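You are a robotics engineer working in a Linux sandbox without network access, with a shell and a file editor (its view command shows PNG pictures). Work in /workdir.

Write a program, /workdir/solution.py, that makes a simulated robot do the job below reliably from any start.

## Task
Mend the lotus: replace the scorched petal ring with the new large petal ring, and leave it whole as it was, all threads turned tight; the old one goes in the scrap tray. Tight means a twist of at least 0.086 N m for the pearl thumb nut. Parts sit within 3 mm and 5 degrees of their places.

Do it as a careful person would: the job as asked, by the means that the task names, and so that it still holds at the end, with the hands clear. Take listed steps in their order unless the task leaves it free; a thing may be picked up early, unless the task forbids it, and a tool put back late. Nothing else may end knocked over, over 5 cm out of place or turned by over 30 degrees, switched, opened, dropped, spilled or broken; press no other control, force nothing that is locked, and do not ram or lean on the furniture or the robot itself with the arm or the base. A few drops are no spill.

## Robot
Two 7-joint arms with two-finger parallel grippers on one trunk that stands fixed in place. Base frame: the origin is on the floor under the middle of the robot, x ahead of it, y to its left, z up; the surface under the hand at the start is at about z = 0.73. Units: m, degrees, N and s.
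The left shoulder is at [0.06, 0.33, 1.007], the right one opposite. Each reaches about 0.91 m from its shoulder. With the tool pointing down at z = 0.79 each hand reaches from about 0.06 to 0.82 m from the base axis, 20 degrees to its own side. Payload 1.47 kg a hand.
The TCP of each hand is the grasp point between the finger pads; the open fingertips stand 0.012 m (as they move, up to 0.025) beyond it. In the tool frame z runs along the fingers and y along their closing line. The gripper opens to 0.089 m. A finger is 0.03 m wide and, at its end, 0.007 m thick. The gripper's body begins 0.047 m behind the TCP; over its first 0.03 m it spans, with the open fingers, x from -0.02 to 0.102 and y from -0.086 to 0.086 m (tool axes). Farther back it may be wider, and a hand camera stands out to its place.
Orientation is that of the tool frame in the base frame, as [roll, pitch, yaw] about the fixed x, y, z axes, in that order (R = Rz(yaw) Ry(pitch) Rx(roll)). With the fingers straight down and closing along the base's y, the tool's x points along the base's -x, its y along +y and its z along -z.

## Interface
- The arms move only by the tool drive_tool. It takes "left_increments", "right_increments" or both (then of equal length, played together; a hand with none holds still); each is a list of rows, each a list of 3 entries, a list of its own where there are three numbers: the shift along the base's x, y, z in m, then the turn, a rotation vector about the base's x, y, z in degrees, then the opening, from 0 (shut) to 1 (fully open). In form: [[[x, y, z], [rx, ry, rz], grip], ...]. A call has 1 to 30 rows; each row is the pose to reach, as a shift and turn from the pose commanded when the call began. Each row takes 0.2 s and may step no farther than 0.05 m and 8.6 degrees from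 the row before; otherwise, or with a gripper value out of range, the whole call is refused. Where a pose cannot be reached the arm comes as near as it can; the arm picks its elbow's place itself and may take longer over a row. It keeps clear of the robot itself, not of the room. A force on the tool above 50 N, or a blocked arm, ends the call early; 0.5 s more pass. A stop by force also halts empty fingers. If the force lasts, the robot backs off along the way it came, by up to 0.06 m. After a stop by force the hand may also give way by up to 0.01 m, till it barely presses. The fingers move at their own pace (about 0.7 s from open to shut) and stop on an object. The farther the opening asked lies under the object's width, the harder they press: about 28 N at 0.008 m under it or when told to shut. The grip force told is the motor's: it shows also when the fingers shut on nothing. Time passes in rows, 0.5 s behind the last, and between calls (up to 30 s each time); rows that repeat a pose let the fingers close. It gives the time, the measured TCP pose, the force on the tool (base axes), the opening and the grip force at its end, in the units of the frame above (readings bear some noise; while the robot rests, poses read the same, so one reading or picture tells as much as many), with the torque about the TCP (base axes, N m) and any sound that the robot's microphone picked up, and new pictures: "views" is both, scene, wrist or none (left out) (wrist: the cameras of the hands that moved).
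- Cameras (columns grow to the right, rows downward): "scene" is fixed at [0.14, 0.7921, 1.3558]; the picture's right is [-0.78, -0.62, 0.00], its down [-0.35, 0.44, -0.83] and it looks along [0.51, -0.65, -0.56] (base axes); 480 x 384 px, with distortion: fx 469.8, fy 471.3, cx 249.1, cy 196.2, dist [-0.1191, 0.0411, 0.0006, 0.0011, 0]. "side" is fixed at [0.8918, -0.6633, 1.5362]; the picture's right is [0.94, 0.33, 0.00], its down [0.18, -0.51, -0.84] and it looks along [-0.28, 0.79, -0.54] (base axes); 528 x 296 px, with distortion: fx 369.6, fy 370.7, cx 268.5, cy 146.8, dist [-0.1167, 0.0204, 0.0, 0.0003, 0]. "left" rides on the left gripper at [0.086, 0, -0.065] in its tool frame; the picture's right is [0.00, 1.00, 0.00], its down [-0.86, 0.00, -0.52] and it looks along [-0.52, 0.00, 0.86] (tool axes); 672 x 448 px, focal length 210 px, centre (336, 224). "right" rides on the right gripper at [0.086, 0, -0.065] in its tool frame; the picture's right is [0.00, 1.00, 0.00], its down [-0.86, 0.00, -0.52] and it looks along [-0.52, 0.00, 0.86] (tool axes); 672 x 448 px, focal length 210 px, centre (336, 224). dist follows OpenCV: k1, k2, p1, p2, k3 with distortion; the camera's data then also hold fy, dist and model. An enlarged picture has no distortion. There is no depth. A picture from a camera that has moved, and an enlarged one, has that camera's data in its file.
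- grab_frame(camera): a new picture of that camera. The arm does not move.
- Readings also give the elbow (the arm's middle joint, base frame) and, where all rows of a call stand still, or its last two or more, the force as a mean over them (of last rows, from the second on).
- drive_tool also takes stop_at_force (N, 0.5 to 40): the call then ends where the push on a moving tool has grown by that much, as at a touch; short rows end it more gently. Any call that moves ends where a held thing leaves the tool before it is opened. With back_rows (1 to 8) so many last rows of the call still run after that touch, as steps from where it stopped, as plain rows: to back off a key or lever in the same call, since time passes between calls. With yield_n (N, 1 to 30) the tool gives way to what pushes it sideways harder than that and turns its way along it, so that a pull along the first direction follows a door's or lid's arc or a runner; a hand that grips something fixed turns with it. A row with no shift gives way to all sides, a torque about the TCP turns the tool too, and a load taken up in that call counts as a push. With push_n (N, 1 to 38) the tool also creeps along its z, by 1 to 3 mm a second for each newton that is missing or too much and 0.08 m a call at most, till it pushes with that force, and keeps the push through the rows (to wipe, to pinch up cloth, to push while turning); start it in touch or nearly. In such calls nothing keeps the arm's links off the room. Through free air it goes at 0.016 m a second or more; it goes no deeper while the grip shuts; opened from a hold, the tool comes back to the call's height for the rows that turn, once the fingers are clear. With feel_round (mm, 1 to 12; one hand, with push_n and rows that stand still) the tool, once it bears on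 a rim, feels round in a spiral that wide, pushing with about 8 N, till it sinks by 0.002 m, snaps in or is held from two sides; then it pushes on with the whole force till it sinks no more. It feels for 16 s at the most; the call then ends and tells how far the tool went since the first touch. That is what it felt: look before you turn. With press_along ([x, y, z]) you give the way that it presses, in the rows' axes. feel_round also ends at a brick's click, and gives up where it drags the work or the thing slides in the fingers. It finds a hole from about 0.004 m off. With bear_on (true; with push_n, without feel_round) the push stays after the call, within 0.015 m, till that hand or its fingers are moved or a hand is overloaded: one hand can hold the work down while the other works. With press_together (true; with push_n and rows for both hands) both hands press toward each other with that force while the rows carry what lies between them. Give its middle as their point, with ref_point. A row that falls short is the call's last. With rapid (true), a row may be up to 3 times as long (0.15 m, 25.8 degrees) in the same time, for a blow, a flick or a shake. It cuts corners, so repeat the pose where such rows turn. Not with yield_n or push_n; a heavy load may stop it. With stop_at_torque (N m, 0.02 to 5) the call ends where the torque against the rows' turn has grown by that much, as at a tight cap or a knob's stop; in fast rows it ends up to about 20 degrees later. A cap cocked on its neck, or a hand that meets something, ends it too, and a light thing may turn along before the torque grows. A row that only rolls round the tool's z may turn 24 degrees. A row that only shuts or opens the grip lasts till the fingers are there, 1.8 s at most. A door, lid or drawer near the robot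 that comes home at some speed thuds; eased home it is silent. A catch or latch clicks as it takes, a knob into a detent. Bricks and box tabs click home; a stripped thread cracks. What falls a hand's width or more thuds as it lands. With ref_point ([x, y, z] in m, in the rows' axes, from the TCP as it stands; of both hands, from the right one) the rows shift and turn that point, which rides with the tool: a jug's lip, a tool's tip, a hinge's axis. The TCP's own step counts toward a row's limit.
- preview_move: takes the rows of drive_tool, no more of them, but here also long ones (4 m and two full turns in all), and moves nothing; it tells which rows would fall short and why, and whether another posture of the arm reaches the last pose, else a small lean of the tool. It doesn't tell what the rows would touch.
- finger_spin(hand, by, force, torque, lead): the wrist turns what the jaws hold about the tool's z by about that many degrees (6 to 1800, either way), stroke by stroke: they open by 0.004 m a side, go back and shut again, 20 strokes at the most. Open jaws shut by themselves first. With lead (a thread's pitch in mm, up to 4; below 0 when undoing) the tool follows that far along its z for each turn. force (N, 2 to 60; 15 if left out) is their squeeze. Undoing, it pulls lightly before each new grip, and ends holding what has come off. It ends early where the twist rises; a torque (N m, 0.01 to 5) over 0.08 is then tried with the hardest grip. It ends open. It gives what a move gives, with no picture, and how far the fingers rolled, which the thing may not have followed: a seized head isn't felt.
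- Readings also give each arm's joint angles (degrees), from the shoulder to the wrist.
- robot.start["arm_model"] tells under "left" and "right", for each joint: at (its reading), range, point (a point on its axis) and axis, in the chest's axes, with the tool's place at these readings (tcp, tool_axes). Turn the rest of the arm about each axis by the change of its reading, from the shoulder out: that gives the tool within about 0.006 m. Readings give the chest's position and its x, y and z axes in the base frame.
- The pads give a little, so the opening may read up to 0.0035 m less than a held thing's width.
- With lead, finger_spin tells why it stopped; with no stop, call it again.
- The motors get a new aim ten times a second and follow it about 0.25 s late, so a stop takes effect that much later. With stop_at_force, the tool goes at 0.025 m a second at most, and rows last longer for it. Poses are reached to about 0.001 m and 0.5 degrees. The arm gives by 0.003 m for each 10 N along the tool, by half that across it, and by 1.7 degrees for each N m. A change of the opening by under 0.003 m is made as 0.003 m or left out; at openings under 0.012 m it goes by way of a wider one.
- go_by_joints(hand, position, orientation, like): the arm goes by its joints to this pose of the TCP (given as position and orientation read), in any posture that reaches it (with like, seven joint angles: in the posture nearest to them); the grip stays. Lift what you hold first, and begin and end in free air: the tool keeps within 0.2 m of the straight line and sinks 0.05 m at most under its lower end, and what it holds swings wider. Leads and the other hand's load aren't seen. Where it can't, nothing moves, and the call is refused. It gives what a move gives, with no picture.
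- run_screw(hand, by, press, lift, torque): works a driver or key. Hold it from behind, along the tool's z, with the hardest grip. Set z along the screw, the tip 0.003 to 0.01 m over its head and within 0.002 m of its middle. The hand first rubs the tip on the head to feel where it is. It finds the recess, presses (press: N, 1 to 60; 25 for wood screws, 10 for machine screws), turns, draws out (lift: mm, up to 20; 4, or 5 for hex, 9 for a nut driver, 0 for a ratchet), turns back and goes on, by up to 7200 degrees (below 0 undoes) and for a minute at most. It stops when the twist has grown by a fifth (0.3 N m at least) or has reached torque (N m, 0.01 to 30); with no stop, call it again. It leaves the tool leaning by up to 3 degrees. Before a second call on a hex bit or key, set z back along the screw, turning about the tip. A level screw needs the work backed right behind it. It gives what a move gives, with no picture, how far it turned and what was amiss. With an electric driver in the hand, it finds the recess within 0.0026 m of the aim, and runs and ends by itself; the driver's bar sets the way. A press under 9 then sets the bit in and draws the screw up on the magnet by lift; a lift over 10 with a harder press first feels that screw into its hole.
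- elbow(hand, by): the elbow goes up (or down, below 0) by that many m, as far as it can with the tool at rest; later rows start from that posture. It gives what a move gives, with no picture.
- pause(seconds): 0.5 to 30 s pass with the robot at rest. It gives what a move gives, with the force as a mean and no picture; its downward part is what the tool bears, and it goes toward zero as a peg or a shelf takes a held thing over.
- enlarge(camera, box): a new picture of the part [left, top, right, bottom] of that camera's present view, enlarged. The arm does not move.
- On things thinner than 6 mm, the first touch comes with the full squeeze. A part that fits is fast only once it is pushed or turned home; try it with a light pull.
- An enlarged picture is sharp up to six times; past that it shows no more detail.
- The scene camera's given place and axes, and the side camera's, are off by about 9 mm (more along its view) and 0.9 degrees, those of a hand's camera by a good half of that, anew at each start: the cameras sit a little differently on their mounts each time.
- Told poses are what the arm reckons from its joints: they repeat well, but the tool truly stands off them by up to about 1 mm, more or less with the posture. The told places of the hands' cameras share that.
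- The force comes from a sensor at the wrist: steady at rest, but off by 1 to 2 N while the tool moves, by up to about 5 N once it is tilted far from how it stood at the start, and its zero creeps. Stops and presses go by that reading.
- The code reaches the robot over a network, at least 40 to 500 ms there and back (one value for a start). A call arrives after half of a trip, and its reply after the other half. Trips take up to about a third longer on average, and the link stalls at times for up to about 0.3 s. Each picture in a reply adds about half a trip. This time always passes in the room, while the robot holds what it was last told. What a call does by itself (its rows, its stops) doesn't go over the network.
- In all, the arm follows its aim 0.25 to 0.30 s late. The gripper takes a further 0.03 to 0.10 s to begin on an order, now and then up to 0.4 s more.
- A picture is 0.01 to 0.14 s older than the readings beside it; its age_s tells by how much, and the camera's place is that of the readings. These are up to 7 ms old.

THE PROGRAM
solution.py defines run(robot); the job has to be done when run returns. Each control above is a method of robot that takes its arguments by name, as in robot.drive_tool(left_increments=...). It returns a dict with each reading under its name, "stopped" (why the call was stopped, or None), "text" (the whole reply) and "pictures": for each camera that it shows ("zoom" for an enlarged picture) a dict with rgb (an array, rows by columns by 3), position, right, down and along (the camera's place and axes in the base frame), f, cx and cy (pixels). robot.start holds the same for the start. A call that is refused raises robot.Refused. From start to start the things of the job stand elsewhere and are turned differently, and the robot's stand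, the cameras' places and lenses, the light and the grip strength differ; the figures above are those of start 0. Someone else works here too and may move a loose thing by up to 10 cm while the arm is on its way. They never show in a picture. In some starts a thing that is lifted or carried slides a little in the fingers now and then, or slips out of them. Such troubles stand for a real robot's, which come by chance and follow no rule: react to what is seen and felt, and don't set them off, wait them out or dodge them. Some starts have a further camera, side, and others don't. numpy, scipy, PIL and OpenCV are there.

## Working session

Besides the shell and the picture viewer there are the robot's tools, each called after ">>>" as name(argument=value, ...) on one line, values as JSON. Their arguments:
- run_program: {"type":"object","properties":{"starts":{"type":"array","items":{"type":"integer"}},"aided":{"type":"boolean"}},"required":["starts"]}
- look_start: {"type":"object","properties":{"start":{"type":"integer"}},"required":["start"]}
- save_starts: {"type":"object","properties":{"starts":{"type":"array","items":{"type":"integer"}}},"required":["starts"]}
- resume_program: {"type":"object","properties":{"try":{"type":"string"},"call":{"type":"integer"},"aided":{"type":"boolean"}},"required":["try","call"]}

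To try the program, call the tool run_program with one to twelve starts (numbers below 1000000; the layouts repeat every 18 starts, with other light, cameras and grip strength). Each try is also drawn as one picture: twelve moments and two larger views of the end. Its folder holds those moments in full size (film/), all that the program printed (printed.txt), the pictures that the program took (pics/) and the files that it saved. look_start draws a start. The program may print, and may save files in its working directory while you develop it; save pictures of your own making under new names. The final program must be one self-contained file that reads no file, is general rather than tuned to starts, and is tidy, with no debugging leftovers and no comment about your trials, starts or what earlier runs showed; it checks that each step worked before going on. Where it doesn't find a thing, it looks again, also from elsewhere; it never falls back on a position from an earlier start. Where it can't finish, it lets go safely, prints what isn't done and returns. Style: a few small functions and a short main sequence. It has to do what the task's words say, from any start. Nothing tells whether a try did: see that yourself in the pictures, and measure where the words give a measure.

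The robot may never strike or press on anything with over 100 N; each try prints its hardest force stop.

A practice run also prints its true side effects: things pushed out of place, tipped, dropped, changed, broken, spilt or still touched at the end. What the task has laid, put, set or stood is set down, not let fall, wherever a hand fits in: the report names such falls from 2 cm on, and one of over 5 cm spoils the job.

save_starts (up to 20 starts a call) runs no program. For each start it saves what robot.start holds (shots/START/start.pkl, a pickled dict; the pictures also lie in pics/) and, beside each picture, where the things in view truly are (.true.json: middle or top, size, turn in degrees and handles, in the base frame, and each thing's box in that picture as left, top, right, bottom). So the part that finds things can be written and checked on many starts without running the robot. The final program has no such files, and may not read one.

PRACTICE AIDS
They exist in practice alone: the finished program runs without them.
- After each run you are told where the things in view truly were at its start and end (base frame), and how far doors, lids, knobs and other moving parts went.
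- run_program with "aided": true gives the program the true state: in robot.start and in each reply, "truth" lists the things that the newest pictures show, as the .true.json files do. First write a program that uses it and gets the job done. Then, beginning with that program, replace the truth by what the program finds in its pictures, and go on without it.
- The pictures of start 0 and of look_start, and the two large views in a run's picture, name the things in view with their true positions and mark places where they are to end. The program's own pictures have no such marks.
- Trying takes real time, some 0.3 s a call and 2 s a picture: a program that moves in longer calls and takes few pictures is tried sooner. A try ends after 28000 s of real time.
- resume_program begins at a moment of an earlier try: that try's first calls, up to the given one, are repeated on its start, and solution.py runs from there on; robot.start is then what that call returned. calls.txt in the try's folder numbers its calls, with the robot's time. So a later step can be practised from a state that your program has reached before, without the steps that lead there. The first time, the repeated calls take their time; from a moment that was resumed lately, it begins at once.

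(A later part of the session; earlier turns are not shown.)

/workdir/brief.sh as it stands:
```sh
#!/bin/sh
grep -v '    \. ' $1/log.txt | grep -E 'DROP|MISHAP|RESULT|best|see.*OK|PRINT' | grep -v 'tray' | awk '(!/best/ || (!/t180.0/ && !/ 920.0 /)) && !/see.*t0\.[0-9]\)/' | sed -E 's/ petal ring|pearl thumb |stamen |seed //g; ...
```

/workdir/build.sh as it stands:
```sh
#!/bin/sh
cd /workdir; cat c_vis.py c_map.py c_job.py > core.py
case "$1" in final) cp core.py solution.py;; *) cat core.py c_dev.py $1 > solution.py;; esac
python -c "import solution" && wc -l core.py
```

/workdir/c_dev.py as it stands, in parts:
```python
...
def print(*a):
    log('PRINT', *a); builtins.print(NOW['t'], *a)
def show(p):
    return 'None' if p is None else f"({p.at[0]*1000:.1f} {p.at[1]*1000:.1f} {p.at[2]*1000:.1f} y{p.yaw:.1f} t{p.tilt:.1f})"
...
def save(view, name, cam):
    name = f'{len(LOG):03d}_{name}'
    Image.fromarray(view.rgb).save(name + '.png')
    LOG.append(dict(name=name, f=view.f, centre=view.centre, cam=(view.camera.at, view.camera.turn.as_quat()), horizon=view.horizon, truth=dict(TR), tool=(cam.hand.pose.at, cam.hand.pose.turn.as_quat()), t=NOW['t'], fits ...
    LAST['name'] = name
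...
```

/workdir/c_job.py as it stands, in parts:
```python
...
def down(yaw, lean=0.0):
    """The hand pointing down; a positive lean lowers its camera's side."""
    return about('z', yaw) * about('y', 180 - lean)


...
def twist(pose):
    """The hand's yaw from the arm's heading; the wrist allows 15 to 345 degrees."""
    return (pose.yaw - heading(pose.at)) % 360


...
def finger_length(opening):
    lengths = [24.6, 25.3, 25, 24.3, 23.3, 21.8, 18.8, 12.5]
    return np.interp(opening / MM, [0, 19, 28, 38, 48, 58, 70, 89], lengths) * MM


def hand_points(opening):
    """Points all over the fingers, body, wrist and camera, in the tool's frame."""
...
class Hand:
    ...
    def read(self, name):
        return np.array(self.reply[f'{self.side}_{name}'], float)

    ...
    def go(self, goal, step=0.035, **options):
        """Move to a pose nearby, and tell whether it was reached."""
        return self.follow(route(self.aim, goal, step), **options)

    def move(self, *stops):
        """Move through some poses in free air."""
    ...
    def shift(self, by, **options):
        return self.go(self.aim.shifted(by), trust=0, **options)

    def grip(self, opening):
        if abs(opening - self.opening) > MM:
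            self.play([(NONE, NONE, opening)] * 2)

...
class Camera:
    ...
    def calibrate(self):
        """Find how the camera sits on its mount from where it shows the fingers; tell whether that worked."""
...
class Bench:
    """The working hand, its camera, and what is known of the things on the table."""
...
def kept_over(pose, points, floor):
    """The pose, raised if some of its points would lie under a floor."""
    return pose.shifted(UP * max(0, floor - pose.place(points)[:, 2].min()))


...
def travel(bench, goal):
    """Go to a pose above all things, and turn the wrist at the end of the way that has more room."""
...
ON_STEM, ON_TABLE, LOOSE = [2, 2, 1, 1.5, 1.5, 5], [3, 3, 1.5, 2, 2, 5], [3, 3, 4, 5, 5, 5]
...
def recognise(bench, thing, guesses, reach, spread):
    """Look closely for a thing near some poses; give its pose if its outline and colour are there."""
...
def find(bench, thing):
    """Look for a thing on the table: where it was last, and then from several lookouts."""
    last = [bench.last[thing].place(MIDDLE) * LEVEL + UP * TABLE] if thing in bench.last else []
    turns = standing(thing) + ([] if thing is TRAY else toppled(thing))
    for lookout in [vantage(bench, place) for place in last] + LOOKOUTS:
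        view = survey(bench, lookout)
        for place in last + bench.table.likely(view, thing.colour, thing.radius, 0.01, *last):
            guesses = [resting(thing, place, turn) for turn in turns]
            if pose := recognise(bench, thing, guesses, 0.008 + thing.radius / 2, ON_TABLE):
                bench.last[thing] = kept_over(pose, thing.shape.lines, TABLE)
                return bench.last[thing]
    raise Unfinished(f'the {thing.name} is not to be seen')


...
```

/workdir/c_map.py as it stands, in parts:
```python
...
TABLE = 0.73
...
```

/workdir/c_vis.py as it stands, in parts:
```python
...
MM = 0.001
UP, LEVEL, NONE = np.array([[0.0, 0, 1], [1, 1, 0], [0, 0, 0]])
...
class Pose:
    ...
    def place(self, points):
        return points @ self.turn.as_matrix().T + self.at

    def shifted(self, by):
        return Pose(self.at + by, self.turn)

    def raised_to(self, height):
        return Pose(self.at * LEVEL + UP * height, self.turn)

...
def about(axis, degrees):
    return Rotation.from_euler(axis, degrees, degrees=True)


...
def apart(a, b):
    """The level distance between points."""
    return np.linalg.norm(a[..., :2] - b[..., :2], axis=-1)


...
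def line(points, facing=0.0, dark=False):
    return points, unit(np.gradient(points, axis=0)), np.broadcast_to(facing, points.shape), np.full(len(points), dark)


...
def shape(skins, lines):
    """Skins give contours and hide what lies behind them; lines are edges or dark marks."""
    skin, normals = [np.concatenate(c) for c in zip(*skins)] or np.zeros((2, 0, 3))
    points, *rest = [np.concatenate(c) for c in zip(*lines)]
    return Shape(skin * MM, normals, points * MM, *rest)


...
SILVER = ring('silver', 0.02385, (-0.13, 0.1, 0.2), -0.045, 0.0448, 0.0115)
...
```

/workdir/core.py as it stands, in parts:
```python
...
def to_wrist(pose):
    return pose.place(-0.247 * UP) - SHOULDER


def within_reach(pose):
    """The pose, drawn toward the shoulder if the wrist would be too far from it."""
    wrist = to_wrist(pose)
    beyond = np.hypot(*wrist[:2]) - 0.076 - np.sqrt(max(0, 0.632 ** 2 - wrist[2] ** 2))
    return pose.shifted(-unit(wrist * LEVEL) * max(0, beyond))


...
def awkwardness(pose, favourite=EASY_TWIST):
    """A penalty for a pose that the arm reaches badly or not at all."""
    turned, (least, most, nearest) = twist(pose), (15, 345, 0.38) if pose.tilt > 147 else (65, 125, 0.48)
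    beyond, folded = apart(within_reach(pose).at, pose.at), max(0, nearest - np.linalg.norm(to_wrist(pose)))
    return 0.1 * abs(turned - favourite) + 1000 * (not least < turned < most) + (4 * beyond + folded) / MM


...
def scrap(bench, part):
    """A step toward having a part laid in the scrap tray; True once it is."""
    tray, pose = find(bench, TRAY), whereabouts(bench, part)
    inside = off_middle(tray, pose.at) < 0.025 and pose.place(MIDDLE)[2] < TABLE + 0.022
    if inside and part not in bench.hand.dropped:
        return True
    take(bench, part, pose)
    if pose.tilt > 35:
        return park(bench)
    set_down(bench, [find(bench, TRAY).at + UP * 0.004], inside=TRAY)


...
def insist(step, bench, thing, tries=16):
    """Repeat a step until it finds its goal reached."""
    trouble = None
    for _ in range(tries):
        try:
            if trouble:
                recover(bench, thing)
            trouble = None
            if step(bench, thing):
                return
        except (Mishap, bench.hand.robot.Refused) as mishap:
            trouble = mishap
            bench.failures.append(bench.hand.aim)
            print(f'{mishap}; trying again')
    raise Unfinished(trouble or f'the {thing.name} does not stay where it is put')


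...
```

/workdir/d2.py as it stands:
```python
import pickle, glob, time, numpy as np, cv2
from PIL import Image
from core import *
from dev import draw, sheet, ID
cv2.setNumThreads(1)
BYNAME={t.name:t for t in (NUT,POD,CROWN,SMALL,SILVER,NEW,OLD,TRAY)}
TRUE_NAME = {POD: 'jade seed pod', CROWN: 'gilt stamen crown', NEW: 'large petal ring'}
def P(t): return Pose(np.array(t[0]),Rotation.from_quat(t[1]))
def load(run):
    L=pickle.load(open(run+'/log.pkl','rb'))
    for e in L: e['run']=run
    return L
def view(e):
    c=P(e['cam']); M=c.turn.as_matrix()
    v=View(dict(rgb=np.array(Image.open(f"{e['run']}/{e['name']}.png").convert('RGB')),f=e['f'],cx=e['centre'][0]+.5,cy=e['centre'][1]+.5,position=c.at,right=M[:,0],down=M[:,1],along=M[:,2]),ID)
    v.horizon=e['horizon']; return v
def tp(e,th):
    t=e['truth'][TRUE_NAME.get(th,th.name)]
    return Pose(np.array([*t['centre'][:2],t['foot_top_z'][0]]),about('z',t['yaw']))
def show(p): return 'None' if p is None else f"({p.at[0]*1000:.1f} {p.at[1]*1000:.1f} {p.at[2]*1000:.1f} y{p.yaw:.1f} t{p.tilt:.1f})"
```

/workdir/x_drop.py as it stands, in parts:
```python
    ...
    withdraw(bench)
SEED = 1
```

```bash
cd /workdir && cat > ed.py <<'E'
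def sub(f,a,b):
    s=open(f).read(); assert s.count(a)==1,(f,a,s.count(a)); open(f,'w').write(s.replace(a,b))
J,V,M='c_job.py','c_vis.py','c_map.py'
E
python - <<'E'
from ed import *
sub(J,"kept_over(pose, thing.shape.lines, TABLE)","kept_over(pose, thing.shape.skin, TABLE)")
sub(J,"pose.shifted(UP * max(0, floor - pose.place(points)[:, 2].min()))","pose.shifted(UP * (floor - pose.place(points)[:, 2].min(initial=floor)))")
E
cat > x_flip.py <<'E'


def MAIN(robot):
    bench = Bench(robot); hand = bench.hand
    bench.camera.calibrate()
    bench.stem = np.array([0.598, 0.080, 0.84])
    part = SILVER
    bench.last[part] = Pose(np.array([0.513, 0.053, 0.749]), about('y', 180))
    opening = part.width + 0.014
    home = np.array([0.49, 0.09])
    for lean, flat, aside, low, squeeze in VARIANTS:
        hand.grip(opening)
        pose = find(bench, part)
        if pose.tilt < 150: print('flipped', show(pose)); return
        def plan(pose, near=None):
            opts = []
            for yaw in pose.yaw + flat + np.arange(0, 360, 45):
                turn = down(yaw, lean)
                g = Pose(pose.at * LEVEL + UP * TABLE - turn.apply([aside * MM, 0, finger_length(part.width) - 0.004]), turn)
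                g = kept_over(g.shifted(-UP * 0.01), hand_points(part.width) , TABLE + low * MM)
                opts.append((abs(twist(g) - 80), g))
            return min(opts, key=lambda o: o[0])[1]
        g = plan(pose)
        travel(bench, g.shifted(UP * 0.03))
        seen = recognise(bench, part, [pose], 0.008, ON_TABLE) or pose
        g = plan(seen)
        hand.move(g.raised_to(hand.aim.at[2])); z0 = hand.force
        hand.go(g, step=0.005, stop_at_force=6)
        f0 = hand.force - z0
        hand.grip(part.width - squeeze * MM)
        f1, w1, g1 = hand.force - z0, hand.read('grip_width'), hand.read('finger_force')
        hand.shift(UP * 0.012); hand.shift(UP * 0.003)
        w2, g2 = hand.read('grip_width'), hand.read('finger_force')
        ok = g2 > 8
        if ok:
            way = np.r_[np.clip(home - hand.aim.at[:2], -0.02, 0.02), 0]
            hand.move(hand.aim.shifted(UP * 0.05)); hand.move(hand.aim.shifted(-UP * 0.05 + way))
            ok = hand.read('finger_force') > 8
            hand.go(hand.aim.shifted(-UP * 0.014), step=0.003)
            bench.last[part] = seen.shifted(way)
        print('VAR', lean, flat, aside, low, squeeze, 'OK' if ok else '--', f'fz {f0[2]:.1f} {f1[2]:.1f} w {w1*1000:.1f} {w2*1000:.1f} g {g1:.0f} {g2:.0f}')
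        hand.grip(opening); hand.move(hand.aim.shifted(UP * 0.03))
VARIANTS = [(0, 22.5, 0, 1, 3), (0, 22.5, 0, -0.5, 3), (0, 0, 0, 1, 1), (0, 0, 0, -0.5, 1), (0, 11, 0, 0, 2),
            (10, 22.5, 8, 0, 3), (10, 22.5, 8, -1, 3), (10, 0, 10, 0, 1), (10, 0, 10, -1, 1),
            (20, 22.5, 8, 0, 3), (20, 22.5, 8, -1, 3), (20, 22.5, 8, -2, 3), (20, 22.5, 11, -1, 3), (20, 22.5, 11, -1, 6), (20, 22.5, 8, -1, 6),
            (20, 0, 8, -1, 1), (20, 0, 11, -1, 1), (20, 0, 11, -1, 4), (20, 11, 11, -1, 3), (20, -11, 11, -1, 3)]
E
./build.sh x_flip.py
```

```text
1307 core.py
```

>>> resume_program(try="022_start6", call=429, aided=true)

```text
start 6: the program ran to its end; ended at 1581 s after 301 calls; force stops 0; side effects: none; picture: runs/023_start6/film.png
truly, at the start (base frame, m): large petal ring middle [0.579, 0.264, 0.741], turned -156.0 degrees; silver petal ring middle [0.598, 0.08, 0.804], turned -67.0 degrees; small petal ring middle [0.598, 0.08, 0.813], turned -90.0 degrees; gilt stamen crown middle [0.598, 0.08, 0.822], turned -67.0 degrees; jade seed pod middle [0.598, 0.08, 0.831], turned -90.0 degrees; pearl thumb nut middle [0.598, 0.08, 0.851], turned -90.0 degrees; scorched petal ring middle [0.598, 0.08, 0.795], turned -90.0 degrees; scrap dish top [0.696, 0.025, 0.734], turned -104.0 degrees; long roller middle [0.575, -0.241, 0.761], turned -180.0 degrees; short roller middle [0.647, -0.23, 0.761], turned -180.0 degrees; roller rest middle [0.61, -0.24, 0.746], turned -90.0 degrees; index card middle [0.21, 0.62, 0.926], turned 0.0 degrees
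truly, at the end (base frame, m): large petal ring middle [0.579, 0.264, 0.741], turned -156.0 degrees; silver petal ring middle [0.488, 0.087, 0.739], turned 156.0 degrees; small petal ring middle [0.515, 0.235, 0.741], turned -99.0 degrees; gilt stamen crown middle [0.473, -0.017, 0.739], turned 174.0 degrees; jade seed pod middle [0.426, 0.059, 0.739], turned -148.0 degrees; pearl thumb nut middle [0.49, 0.017, 0.739], turned 20.0 degrees; scorched petal ring middle [0.598, 0.08, 0.795], turned -90.0 degrees; scrap dish top [0.362, -0.245, 0.734], turned 16.0 degrees; long roller middle [0.575, -0.241, 0.761], turned -180.0 degrees; short roller middle [0.647, -0.23, 0.761], turned -180.0 degrees; roller rest middle [0.61, -0.24, 0.746], turned -90.0 degrees; bronze bearing middle [0.733, -0.17, 0.739], turned -90.0 degrees; scrap tray middle [0.362, -0.245, 0.742], turned 16.0 degrees; lotus leaflet middle [0.896, 0.1, 0.863], turned -87.0 degrees; bronze bearing middle [0.801, -0.17, 0.739], turned -90.0 degrees; white nylon saddle middle [0.733, -0.24, 0.749], turned -90.0 degrees
1079.0 VAR 0 22.5 0 1 3 OK fz 0.1 0.2 w 44.8 44.8 g 19 19
1103.3 VAR 0 22.5 0 -0.5 3 OK fz -0.5 -0.3 w 44.8 44.8 g 18 18
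1128.4 VAR 0 0 0 1 1 OK fz -0.1 0.0 w 46.7 46.7 g 18 18
1155.0 VAR 0 0 0 -0.5 1 OK fz -0.1 1.8 w 47.1 47.1 g 18 18
1174.8 VAR 0 11 0 0 2 -- fz -0.3 -0.3 w 43.1 43.1 g 0 0
1203.2 VAR 10 22.5 8 0 3 OK fz 0.2 0.3 w 44.8 44.8 g 19 18
1228.5 VAR 10 22.5 8 -1 3 OK fz 0.0 2.2 w 44.8 44.8 g 18 18
1254.6 VAR 10 0 10 0 1 OK fz 0.5 2.2 w 47.1 47.1 g 18 18
1281.3 VAR 10 0 10 -1 1 OK fz -0.1 2.4 w 47.1 47.1 g 18 19
1306.8 VAR 20 22.5 8 0 3 OK fz 0.0 1.8 w 44.8 44.8 g 18 18
1332.9 VAR 20 22.5 8 -1 3 OK fz 0.2 3.2 w 44.8 44.8 g 18 18
1359.7 VAR 20 22.5 8 -2 3 OK fz 0.9 6.5 w 44.8 44.8 g 17 18
1385.9 VAR 20 22.5 11 -1 3 OK fz -0.2 4.9 w 44.8 44.8 g 18 18
1413.0 VAR 20 22.5 11 -1 6 OK fz 0.0 3.3 w 44.8 44.8 g 16 16
1439.8 VAR 20 22.5 8 -1 6 OK fz 0.2 4.7 w 44.8 44.8 g 16 16
1467.7 VAR 20 0 8 -1 1 OK fz 0.2 3.6 w 46.7 46.7 g 18 18
1496.0 VAR 20 0 11 -1 1 OK fz -0.1 5.2 w 47.1 47.1 g 16 16
1524.0 VAR 20 0 11 -1 4 OK fz 0.1 2.8 w 47.1 47.1 g 16 17
1550.2 VAR 20 11 11 -1 3 OK fz 0.2 5.3 w 46.0 46.0 g 18 18
1578.0 VAR 20 -11 11 -1 3 OK fz 0.2 5.3 w 46.0 46.0 g 18 18
```

```bash
cd /workdir && python - <<'E'
import json,glob,collections
seen=collections.defaultdict(set)
for f in sorted(glob.glob('shots/*/pics/*.true.json')+glob.glob('shots/*/*.true.json')):
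    d=json.load(open(f)); st=f.split('/')[1]
    for t in (d['things'] if isinstance(d,dict) else d):
        c=t.get('centre') or t.get('middle') or t.get('top')
        if c and (c[1]>0.42 or c[0]<0.4): seen[t['name']].add((int(st),*c,*(t.get('size') or [])))
for k,v in seen.items(): print(k,sorted(v)[:18])
E
ls shots/6 shots/6/pics shots/12/pics
```

```text
large petal ring [(0, 0.645, 0.502, 0.739, 0.058, 0.058, 0.019), (17, 0.569, 0.428, 0.741, 0.058, 0.058, 0.019)]
index card [(0, 0.21, 0.72, 0.926, 0.127, 0.076, 0.002), (6, 0.21, 0.62, 0.926, 0.127, 0.076, 0.002), (14, 0.26, 0.67, 0.926, 0.127, 0.076, 0.002), (16, 0.26, 0.62, 0.926, 0.127, 0.076, 0.002)]
shots/12/pics:
000_left.json
000_left.png
000_left.true.json
000_right.json
000_right.png
000_right.true.json
000_scene.json
000_scene.png
000_scene.true.json
000_side.json
000_side.png
000_side.true.json

shots/6:
pics
start.pkl

shots/6/pics:
000_left.json
000_left.png
000_left.true.json
000_right.json
000_right.png
000_right.true.json
000_scene.json
000_scene.png
000_scene.true.json
000_side.json
000_side.png
000_side.true.json
```

View /workdir/start0/pics/000_side.png

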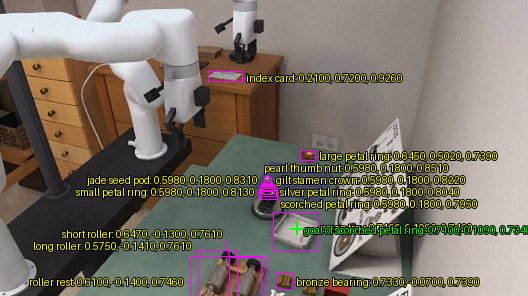

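```bash
cd /workdir && python - <<'E'
import pickle,numpy as np,glob,json
from PIL import Image, ImageDraw
ims=[]
for st in range(18):
    s=pickle.load(open(f'shots/{st}/start.pkl','rb'))
    p=s['pictures'].get('side')
    if not p: continue
    im=Image.fromarray(p['rgb']).resize((p['rgb'].shape[1]*2,p['rgb'].shape[0]*2),Image.LANCZOS); d=ImageDraw.Draw(im)
    R=np.array([p['right'],p['down'],p['along']]); c=np.array(p['position'])
    def pr(x):
        v=R@(np.array(x)-c); u=v[:2]/v[2]; r2=u@u; k=p.get('dist',[0,0]); u=u*(1+k[0]*r2+k[1]*r2*r2)
        return tuple(2*(u*p['f']+[p['cx'],p['cy']]))
    for x in (0.2,0.3,0.4,0.5):
        d.line([pr([x,y,0.925]) for y in np.linspace(0.4,0.8,5)],fill='cyan'); d.text(pr([x,0.4,0.925]),f'x{x}',fill='yellow')
    for y in (0.4,0.5,0.6,0.7,0.8):
        d.line([pr([x,y,0.925]) for x in np.linspace(0.2,0.5,4)],fill='cyan'); d.text(pr([0.5,y,0.925]),f'y{y}',fill='yellow')
    m=pr([0.3,0.55,0.9]); im=im.crop((m[0]-200,m[1]-130,m[0]+200,m[1]+170)); ImageDraw.Draw(im).text((3,3),str(st),fill='red'); ims.append(im)
o=Image.new('RGB',(1600,300*((len(ims)+3)//4)))
for k,i in enumerate(ims): o.paste(i,(k%4*400,k//4*300))
o.save('v/cab.png'); print(len(ims))
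E
```

```text
18
```

View /workdir/v/cab.png

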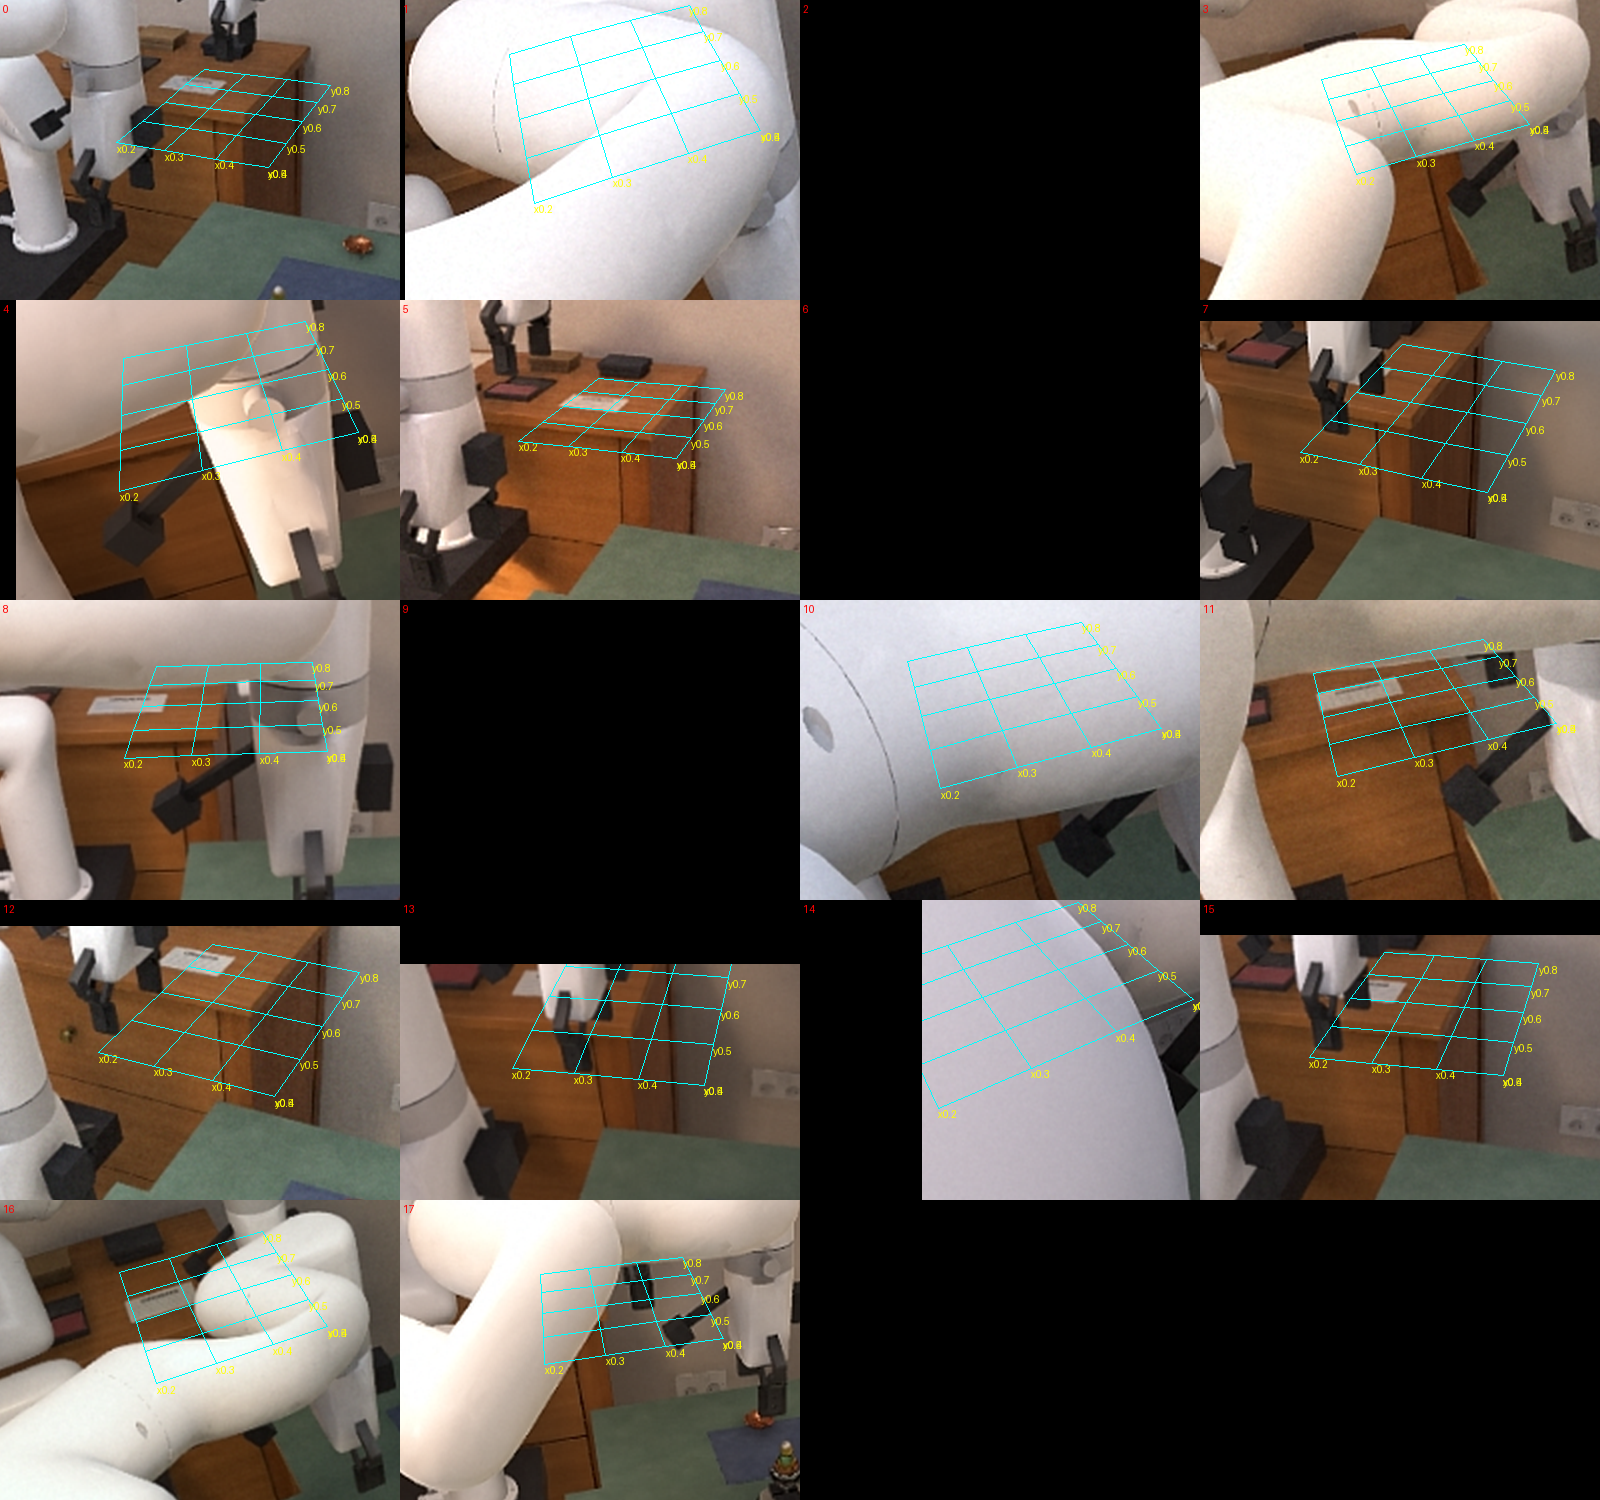

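```bash
cd /workdir && python - <<'E'
from ed import *
sub(J,'''    """A penalty for a pose that the arm reaches badly or not at all."""
    turned, (least, most, nearest) = twist(pose), (15, 345, 0.38) if pose.tilt > 147 else (65, 125, 0.48)
    beyond, folded = apart(within_reach(pose).at, pose.at), max(0, nearest - np.linalg.norm(to_wrist(pose)))
    return 0.1 * abs(turned - favourite) + 1000 * (not least < turned < most) + (4 * beyond + folded) / MM
''','''    """A penalty for a pose that the arm reaches badly, or with its wrist low and out toward the furniture."""
    turned, wrist, steep = twist(pose), to_wrist(pose), pose.tilt < 147
    least, most, nearest = (65, 125, 0.48) if steep else (15, 345, 0.38)
    strain = 4 * apart(within_reach(pose).at, pose.at) + max(0, nearest - np.linalg.norm(wrist))
    strain += 3 * steep * max(0, wrist[1])
    return 0.1 * abs(turned - favourite) + 1000 * (not least < turned < most) + strain / MM
''')
E
sed -i 's/^SEED = 1/SEED = 2/' x_drop.py; ./build.sh x_drop.py
```

```text
1309 core.py
```

>>> run_program(starts=[6,12,16,13,4,7], aided=true)

```text
start 6: the program ran to its end; ended at 1809 s after 726 calls; force stops 0; side effects: lotus scorched was dropped, not set down; picture: runs/024_start6/film.png
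truly, at the start (base frame, m): large petal ring middle [0.579, 0.264, 0.741], turned -156.0 degrees; silver petal ring middle [0.598, 0.08, 0.804], turned -67.0 degrees; small petal ring middle [0.598, 0.08, 0.813], turned -90.0 degrees; gilt stamen crown middle [0.598, 0.08, 0.822], turned -67.0 degrees; jade seed pod middle [0.598, 0.08, 0.831], turned -90.0 degrees; pearl thumb nut middle [0.598, 0.08, 0.851], turned -90.0 degrees; scorched petal ring middle [0.598, 0.08, 0.795], turned -90.0 degrees; scrap dish top [0.696, 0.025, 0.734], turned -104.0 degrees; long roller middle [0.575, -0.241, 0.761], turned -180.0 degrees; short roller middle [0.647, -0.23, 0.761], turned -180.0 degrees; roller rest middle [0.61, -0.24, 0.746], turned -90.0 degrees; index card middle [0.21, 0.62, 0.926], turned 0.0 degrees
truly, at the end (base frame, m): large petal ring middle [0.579, 0.264, 0.741], turned -156.0 degrees; silver petal ring middle [0.474, -0.032, 0.739], turned 172.0 degrees; small petal ring middle [0.535, -0.007, 0.739], turned -149.0 degrees; gilt stamen crown middle [0.477, 0.016, 0.739], turned -75.0 degrees; jade seed pod middle [0.449, 0.169, 0.739], turned -153.0 degrees; pearl thumb nut middle [0.437, 0.085, 0.741], turned 7.0 degrees; scorched petal ring middle [0.695, 0.056, 0.743], turned -171.0 degrees; scrap dish top [0.722, 0.058, 0.734], turned -129.0 degrees; long roller middle [0.575, -0.241, 0.761], turned -180.0 degrees; scrap tray middle [0.722, 0.058, 0.742], turned -129.0 degrees; roller rest middle [0.61, -0.24, 0.746], turned -90.0 degrees; short roller middle [0.647, -0.23, 0.761], turned -180.0 degrees
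836.5 the fingers met something on the way to the scorched petal ring; trying again
900.7 the fingers met something on the way to the scorched petal ring; trying again
962.2 the scorched petal ring had to be pushed into the open; trying again
1027.6 the fingers met something on the way to the scorched petal ring; trying again
1092.3 the fingers met something on the way to the scorched petal ring; trying again
1160.0 the scorched petal ring had to be pushed into the open; trying again
1233.1 the fingers met something on the way to the scorched petal ring; trying again
1301.1 the fingers met something on the way to the scorched petal ring; trying again
1360.2 the scorched petal ring had to be pushed into the open; trying again
1412.9 the fingers met something on the way to the scorched petal ring; trying again
1472.5 the fingers met something on the way to the scorched petal ring; trying again
1541.8 the scorched petal ring had to be pushed into the open; trying again
1606.0 the fingers met something on the way to the scorched petal ring; trying again
1670.7 the fingers met something on the way to the scorched petal ring; trying again
1739.5 the scorched petal ring had to be pushed into the open; trying again
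1803.6 the fingers met something on the way to the scorched petal ring; trying again
1803.6 RESULT scorched petal ring FAILED the fingers met something on the way to the scorched petal ring

start 12: the program ran to its end; ended at 727 s after 352 calls; force stops 0; side effects: none; picture: runs/024_start12/film.png
truly, at the start (base frame, m): large petal ring middle [0.642, 0.389, 0.741], turned 131.0 degrees; silver petal ring middle [0.598, 0.18, 0.804], turned -67.0 degrees; small petal ring middle [0.598, 0.18, 0.813], turned -90.0 degrees; gilt stamen crown middle [0.598, 0.18, 0.822], turned -67.0 degrees; jade seed pod middle [0.598, 0.18, 0.831], turned -90.0 degrees; pearl thumb nut middle [0.598, 0.18, 0.851], turned -90.0 degrees; scorched petal ring middle [0.598, 0.18, 0.795], turned -90.0 degrees; scrap dish top [0.708, 0.061, 0.734], turned -110.0 degrees; long roller middle [0.575, -0.141, 0.761], turned -180.0 degrees; short roller middle [0.647, -0.13, 0.761], turned -180.0 degrees; roller rest middle [0.61, -0.14, 0.746], turned -90.0 degrees; scrap tray middle [0.708, 0.061, 0.742], turned -110.0 degrees; bronze bearing middle [0.733, -0.07, 0.739], turned -90.0 degrees; white nylon saddle middle [0.733, -0.14, 0.749], turned -90.0 degrees
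truly, at the end (base frame, m): large petal ring middle [0.642, 0.389, 0.741], turned 131.0 degrees; silver petal ring middle [0.454, 0.118, 0.739], turned -159.0 degrees; small petal ring middle [0.447, 0.262, 0.739], turned -30.0 degrees; gilt stamen crown middle [0.468, 0.204, 0.739], turned -75.0 degrees; jade seed pod middle [0.404, 0.11, 0.739], turned 6.0 degrees; pearl thumb nut middle [0.522, 0.058, 0.741], turned -119.0 degrees; scorched petal ring middle [0.708, 0.06, 0.743], turned 52.0 degrees; scrap dish top [0.708, 0.061, 0.734], turned -110.0 degrees; scrap tray middle [0.708, 0.061, 0.742], turned -110.0 degrees; long roller middle [0.575, -0.141, 0.761], turned -180.0 degrees

start 16: the program ran to its end; ended at 1120 s after 498 calls; force stops 0; side effects: lotus scorched was dropped, not set down; picture: runs/024_start16/film.png
truly, at the start (base frame, m): large petal ring middle [0.776, 0.088, 0.739], turned 145.0 degrees; silver petal ring middle [0.648, 0.08, 0.804], turned -67.0 degrees; small petal ring middle [0.648, 0.08, 0.813], turned -90.0 degrees; gilt stamen crown middle [0.648, 0.08, 0.822], turned -67.0 degrees; jade seed pod middle [0.648, 0.08, 0.831], turned -90.0 degrees; pearl thumb nut middle [0.648, 0.08, 0.851], turned -90.0 degrees; scorched petal ring middle [0.648, 0.08, 0.795], turned -90.0 degrees; scrap dish top [0.667, -0.041, 0.734], turned -90.0 degrees; long roller middle [0.625, -0.241, 0.761], turned -180.0 degrees; index card middle [0.26, 0.62, 0.926], turned 0.0 degrees
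truly, at the end (base frame, m): large petal ring middle [0.776, 0.088, 0.739], turned 145.0 degrees; silver petal ring middle [0.533, 0.027, 0.739], turned -35.0 degrees; small petal ring middle [0.537, 0.157, 0.74], turned -90.0 degrees; gilt stamen crown middle [0.519, -0.029, 0.739], turned -20.0 degrees; pearl thumb nut middle [0.523, 0.099, 0.741], turned 25.0 degrees; scorched petal ring middle [0.537, 0.11, 0.747], turned -119.0 degrees; scrap dish top [0.667, -0.041, 0.734], turned -90.0 degrees; long roller middle [0.625, -0.241, 0.761], turned -180.0 degrees; scrap tray middle [0.667, -0.041, 0.742], turned -90.0 degrees
466.3 RESULT seed pod FAILED the seed pod is not to be seen
738.9 the scorched petal ring is no longer where it was; trying again
848.8 the fingers missed the scorched petal ring; trying again
1094.8 RESULT scorched petal ring FAILED the scorched petal ring is not to be seen

start 13: the program ran to its end; ended at 593 s after 323 calls; force stops 0; side effects: none; picture: runs/024_start13/film.png
truly, at the start (base frame, m): large petal ring middle [0.68, 0.264, 0.741], turned 141.0 degrees; silver petal ring middle [0.598, 0.08, 0.804], turned -67.0 degrees; small petal ring middle [0.598, 0.08, 0.813], turned -90.0 degrees; gilt stamen crown middle [0.598, 0.08, 0.822], turned -67.0 degrees; jade seed pod middle [0.598, 0.08, 0.831], turned -90.0 degrees; pearl thumb nut middle [0.598, 0.08, 0.851], turned -90.0 degrees; scorched petal ring middle [0.598, 0.08, 0.795], turned -90.0 degrees; scrap dish top [0.656, -0.049, 0.734], turned -72.0 degrees; long roller middle [0.575, -0.241, 0.761], turned -180.0 degrees
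truly, at the end (base frame, m): large petal ring middle [0.68, 0.264, 0.741], turned 141.0 degrees; silver petal ring middle [0.52, -0.057, 0.739], turned -125.0 degrees; small petal ring middle [0.408, 0.058, 0.739], turned 128.0 degrees; gilt stamen crown middle [0.495, 0.168, 0.739], turned -60.0 degrees; jade seed pod middle [0.467, 0.112, 0.739], turned -71.0 degrees; pearl thumb nut middle [0.466, 0.001, 0.741], turned -109.0 degrees; scorched petal ring middle [0.654, -0.048, 0.743], turned -52.0 degrees; scrap dish top [0.656, -0.049, 0.734], turned -72.0 degrees; long roller middle [0.575, -0.241, 0.761], turned -180.0 degrees; roller rest middle [0.61, -0.24, 0.746], turned -90.0 degrees; lotus leaflet middle [0.877, 0.177, 0.863], turned -102.0 degrees; short roller middle [0.647, -0.23, 0.761], turned -180.0 degrees; scrap tray middle [0.656, -0.049, 0.742], turned -72.0 degrees

start 4: the program ran to its end; ended at 1377 s after 590 calls; force stops 0; side effects: none; picture: runs/024_start4/film.png
truly, at the start (base frame, m): large petal ring middle [0.588, 0.265, 0.741], turned -158.0 degrees; silver petal ring middle [0.598, 0.08, 0.804], turned -67.0 degrees; small petal ring middle [0.598, 0.08, 0.813], turned -90.0 degrees; gilt stamen crown middle [0.598, 0.08, 0.822], turned -67.0 degrees; jade seed pod middle [0.598, 0.08, 0.831], turned -90.0 degrees; pearl thumb nut middle [0.598, 0.08, 0.851], turned -90.0 degrees; scorched petal ring middle [0.598, 0.08, 0.795], turned -90.0 degrees; scrap dish top [0.699, 0.036, 0.734], turned 174.0 degrees; long roller middle [0.575, -0.241, 0.761], turned -180.0 degrees; short roller middle [0.647, -0.23, 0.761], turned -180.0 degrees
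truly, at the end (base frame, m): large petal ring middle [0.588, 0.265, 0.741], turned -160.0 degrees; silver petal ring middle [0.512, -0.063, 0.739], turned -73.0 degrees; small petal ring middle [0.406, 0.066, 0.739], turned -98.0 degrees; gilt stamen crown middle [0.419, 0.181, 0.739], turned 119.0 degrees; jade seed pod middle [0.456, -0.005, 0.739], turned 96.0 degrees; pearl thumb nut middle [0.468, 0.116, 0.741], turned -143.0 degrees; scorched petal ring middle [0.701, 0.037, 0.743], turned -112.0 degrees; scrap dish top [0.699, 0.036, 0.734], turned 174.0 degrees; long roller middle [0.575, -0.241, 0.761], turned -180.0 degrees; scrap tray middle [0.699, 0.036, 0.742], turned 174.0 degrees; roller rest middle [0.61, -0.24, 0.746], turned -90.0 degrees; short roller middle [0.647, -0.23, 0.761], turned -180.0 degrees
324.3 the seed pod slipped out of the fingers; trying again
369.1 the seed pod slipped out of the fingers; trying again
421.1 the seed pod slipped out of the fingers; trying again
763.8 the fingers met something on the way to the stamen crown; trying again

start 7: the program ran to its end; ended at 936 s after 441 calls; force stops 0; side effects: none; picture: runs/024_start7/film.png
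truly, at the start (base frame, m): large petal ring middle [0.524, 0.281, 0.741], turned 83.0 degrees; silver petal ring middle [0.548, 0.13, 0.804], turned -67.0 degrees; small petal ring middle [0.548, 0.13, 0.813], turned -90.0 degrees; gilt stamen crown middle [0.548, 0.13, 0.822], turned -67.0 degrees; jade seed pod middle [0.548, 0.13, 0.831], turned -90.0 degrees; pearl thumb nut middle [0.548, 0.13, 0.851], turned -90.0 degrees; scorched petal ring middle [0.548, 0.13, 0.795], turned -90.0 degrees; scrap dish top [0.495, -0.004, 0.734], turned -54.0 degrees; scrap tray middle [0.495, -0.004, 0.742], turned -54.0 degrees; long roller middle [0.525, -0.191, 0.761], turned -180.0 degrees; short roller middle [0.597, -0.18, 0.761], turned -180.0 degrees; roller rest middle [0.56, -0.19, 0.746], turned -90.0 degrees
truly, at the end (base frame, m): large petal ring middle [0.524, 0.281, 0.741], turned 83.0 degrees; silver petal ring middle [0.39, 0.067, 0.739], turned -78.0 degrees; small petal ring middle [0.456, 0.185, 0.739], turned -101.0 degrees; gilt stamen crown middle [0.685, -0.079, 0.739], turned -18.0 degrees; jade seed pod middle [0.352, 0.07, 0.739], turned -91.0 degrees; pearl thumb nut middle [0.411, 0.194, 0.741], turned 119.0 degrees; scorched petal ring middle [0.494, -0.005, 0.743], turned -172.0 degrees; scrap dish top [0.495, -0.004, 0.734], turned -54.0 degrees; long roller middle [0.525, -0.191, 0.761], turned -180.0 degrees; scrap tray middle [0.495, -0.004, 0.742], turned -54.0 degrees; roller rest middle [0.56, -0.19, 0.746], turned -90.0 degrees; short roller middle [0.597, -0.18, 0.761], turned -180.0 degrees; lotus leaflet middle [0.868, 0.191, 0.863], turned -91.0 degrees
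```

```bash
cd /workdir && export OMP_NUM_THREADS=1; ./brief.sh runs/024_start16 | head -30; python - <<'E'
from d2 import *
L=load('runs/024_start16')
last=None
for e in L:
    t=e['truth'].get('jade seed pod'); k=t and (t['centre'],t['tilt'])
    if k!=last: print(e['name'],e['t'],k); last=k
E
./brief.sh runs/024_start4 | sed -n 1,32p; ./brief.sh runs/024_start6 | grep -A6 'DROP scor'
```

```text
 201.1 DROP nut lean
 218.9   see 022 nut OK 0.71 (562.7 -6.7 739.9 y44.1 t89.8) tt 90 
 227.2   best (572.4 2.7 758.4 y44.1 t165.0) twist 77 awk 4 0.2s
 232.7   see 024 nut OK 0.78 (563.5 -7.5 741.2 y43.8 t90.1) tt 90 
 242.5   best (514.6 90.6 757.9 y45.0 t165.0) twist 73 awk 4 0.1s
 253.4   see 027 nut OK 0.78 (510.0 76.1 739.9 y45.1 t90.0) tt 90 
 258.5   best (520.7 86.8 757.8 y-134.9 t160.0) twist 253 awk 22 0.1s
 268.8   see 029 nut OK 0.74 (513.2 78.3 739.7 y44.8 t90.0) tt 90 
 281.1   best (516.9 106.3 753.9 y75.0 t120.0) twist 101 awk 7 0.3s
 302.1 RESULT nut ok 
 323.5 DROP pod flat
 466.3 PRINT RESULT pod FAILED the pod is not to be seen
 503.3 DROP crown lean
 524.0 RESULT crown ok 
 548.2 DROP small flat
 567.8 RESULT small ok 
 588.6 DROP silver flat
 614.0 RESULT silver ok 
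 638.0 DROP scorched flat
 725.2   see 107 scorched OK 0.34 (532.3 106.8 748.9 y6.0 t175.4) tt 20 
 733.8   best (534.7 111.9 754.0 y73.5 t175.0) twist 98 awk 6 0.1s
 738.9 PRINT the scorched is no longer where it was; trying again
 830.1   see 132 scorched OK 0.33 (532.4 106.5 748.8 y6.0 t175.6) tt 20 
 848.8 PRINT the fingers missed the scorched; trying again
1094.8 PRINT RESULT scorched FAILED the scorched is not to be seen
000_close 9.9 ([0.648, 0.08, 0.831], 0)
034_close 332.5 ([0.14, 0.085, 0.056], 90)
 170.4 DROP nut flat
 213.0 RESULT nut ok 
 234.9 DROP pod flat
 257.3   see 026 pod OK 0.55 (465.0 -97.0 745.8 y26.5 t178.8) tt 180 
 272.4   best (458.9 -95.7 757.2 y-9.5 t160.0) twist 37 awk 0 0.1s
 276.9   see 028 pod OK 0.60 (465.2 -95.0 748.7 y27.4 t179.5) tt 180 
 287.6   best (460.9 12.3 754.7 y75.0 t125.0) twist 113 awk 8 0.6s
 305.9   see 031 pod OK 0.71 (459.1 10.2 737.4 y-106.8 t70.8) tt 70 
 311.1   best (454.9 -4.5 761.0 y74.2 t170.0) twist 114 awk 8 0.0s
 316.7   see 033 pod OK 0.85 (458.7 8.7 737.3 y-107.1 t70.5) tt 70 
 324.3 PRINT the pod slipped out of the fingers; trying again
 345.7   see 038 pod OK 0.61 (452.9 -14.7 746.5 y18.2 t179.7) tt 72 
 351.0   best (447.0 -12.9 757.2 y-17.8 t160.0) twist 24 awk 1 0.1s
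 355.6   see 040 pod OK 0.62 (452.5 -14.5 748.8 y23.0 t179.7) tt 72 
 366.8   best (460.8 12.0 754.7 y75.0 t125.0) twist 113 awk 8 0.7s
 369.1 PRINT the pod slipped out of the fingers; trying again
 389.9   see 047 pod OK 0.65 (445.3 -48.3 746.5 y8.7 t179.8) tt 180 
 399.3   best (439.1 -49.3 757.2 y8.7 t160.0) twist 54 awk 2 0.1s
 404.0   see 049 pod OK 0.61 (445.1 -48.1 748.5 y4.8 t179.4) tt 180 
 415.1   best (460.9 12.3 754.7 y75.0 t125.0) twist 113 awk 8 1.0s
 421.1 PRINT the pod slipped out of the fingers; trying again
 441.6   see 056 pod OK 0.62 (477.6 58.1 747.1 y35.0 t179.3) tt 177 
 452.9   best (475.4 52.1 757.2 y71.0 t160.0) twist 105 awk 7 0.1s
 458.2   see 058 pod OK 0.62 (476.7 56.0 748.6 y37.9 t179.9) tt 177 
 469.6   best (460.9 12.1 754.7 y75.0 t125.0) twist 113 awk 8 1.1s
 486.6   see 061 pod OK 0.70 (459.6 10.6 737.3 y-99.5 t70.8) tt 70 
 492.4   best (455.0 -3.9 761.0 y72.6 t170.0) twist 113 awk 8 0.1s
 497.2   see 063 pod OK 0.87 (459.8 9.9 737.4 y-99.6 t70.5) tt 70 
 506.6   best (460.0 9.0 754.7 y75.0 t125.0) twist 114 awk 8 1.1s
 521.8 RESULT pod ok 
 544.4 DROP crown flat
 727.6   see 098 crown OK 0.52 (558.4 17.1 742.0 y101.8 t89.4) tt 90 
 775.5 DROP scorched stem
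 836.5 PRINT the fingers met something on the way to the scorched; trying again
 900.7 PRINT the fingers met something on the way to the scorched; trying again
 950.8   best (715.6 19.0 761.1 y10.0 t160.0) twist 35 awk 0 0.6s
 962.2 PRINT the scorched had to be pushed into the open; trying again
1027.6 PRINT the fingers met something on the way to the scorched; trying again
1077.3   best (676.1 10.8 762.0 y102.4 t175.0) twist 130 awk 9 0.2s
```

View /workdir/runs/024_start16/film.png

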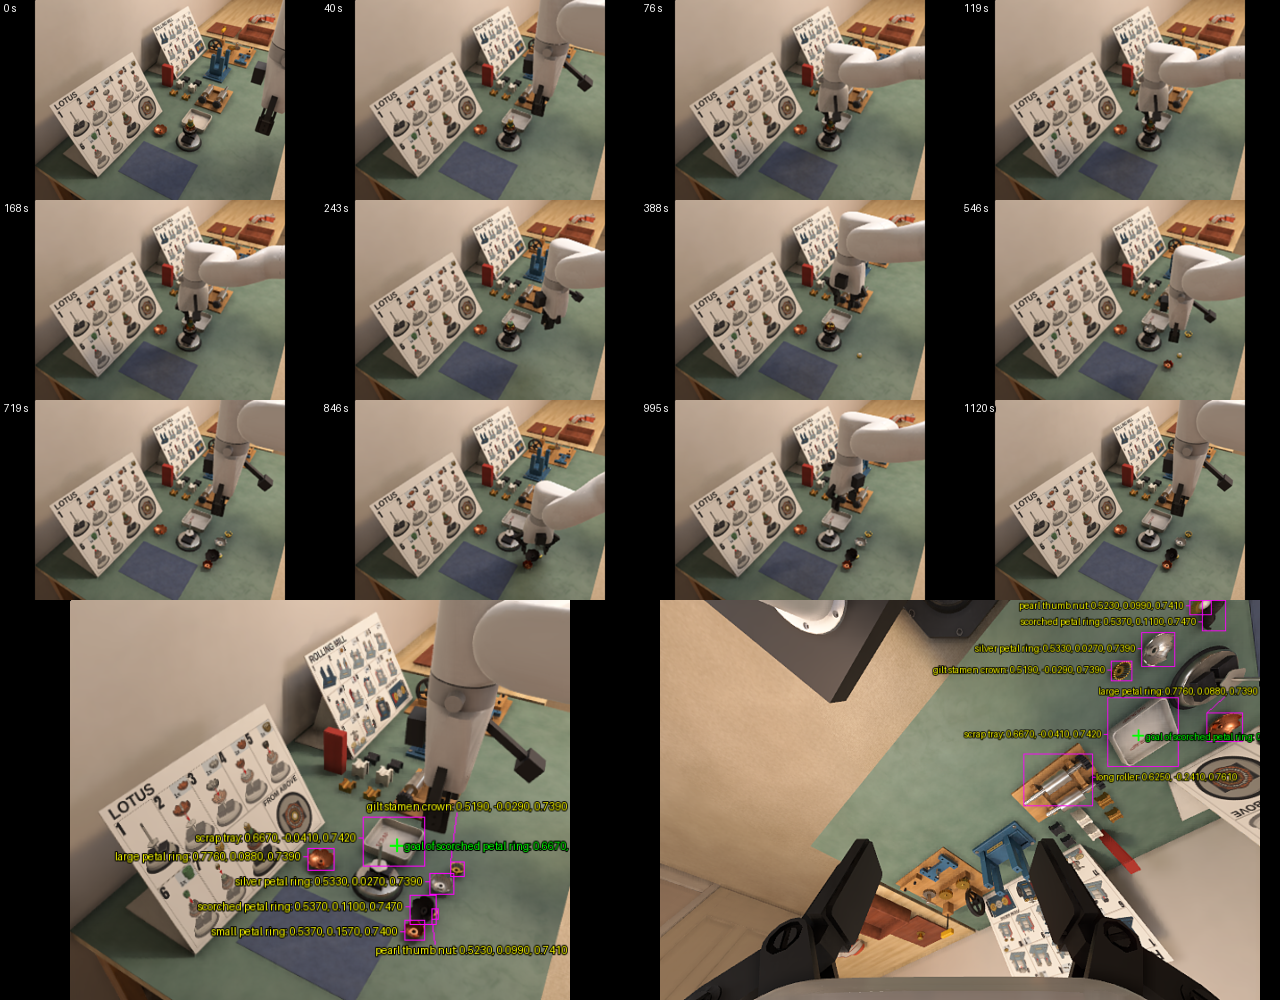

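```bash
cd /workdir && python - <<'E'
from ed import *
sub(J,"    if inside and part not in bench.hand.dropped:","    if inside and (part not in bench.hand.dropped or bench.misses > 1):")
sub(J,'''    """A step toward having a part laid in the scrap tray; True once it is."""''','''    """A step toward having a part laid in the scrap tray; True once it is, or has fallen in beyond the fingers."""''')
sub(J,'''    trouble = None
    for _ in range(tries):''','''    trouble, bench.misses = None, 0
    for _ in range(tries):''')
E
./build.sh
```

```text
1309 core.py
```

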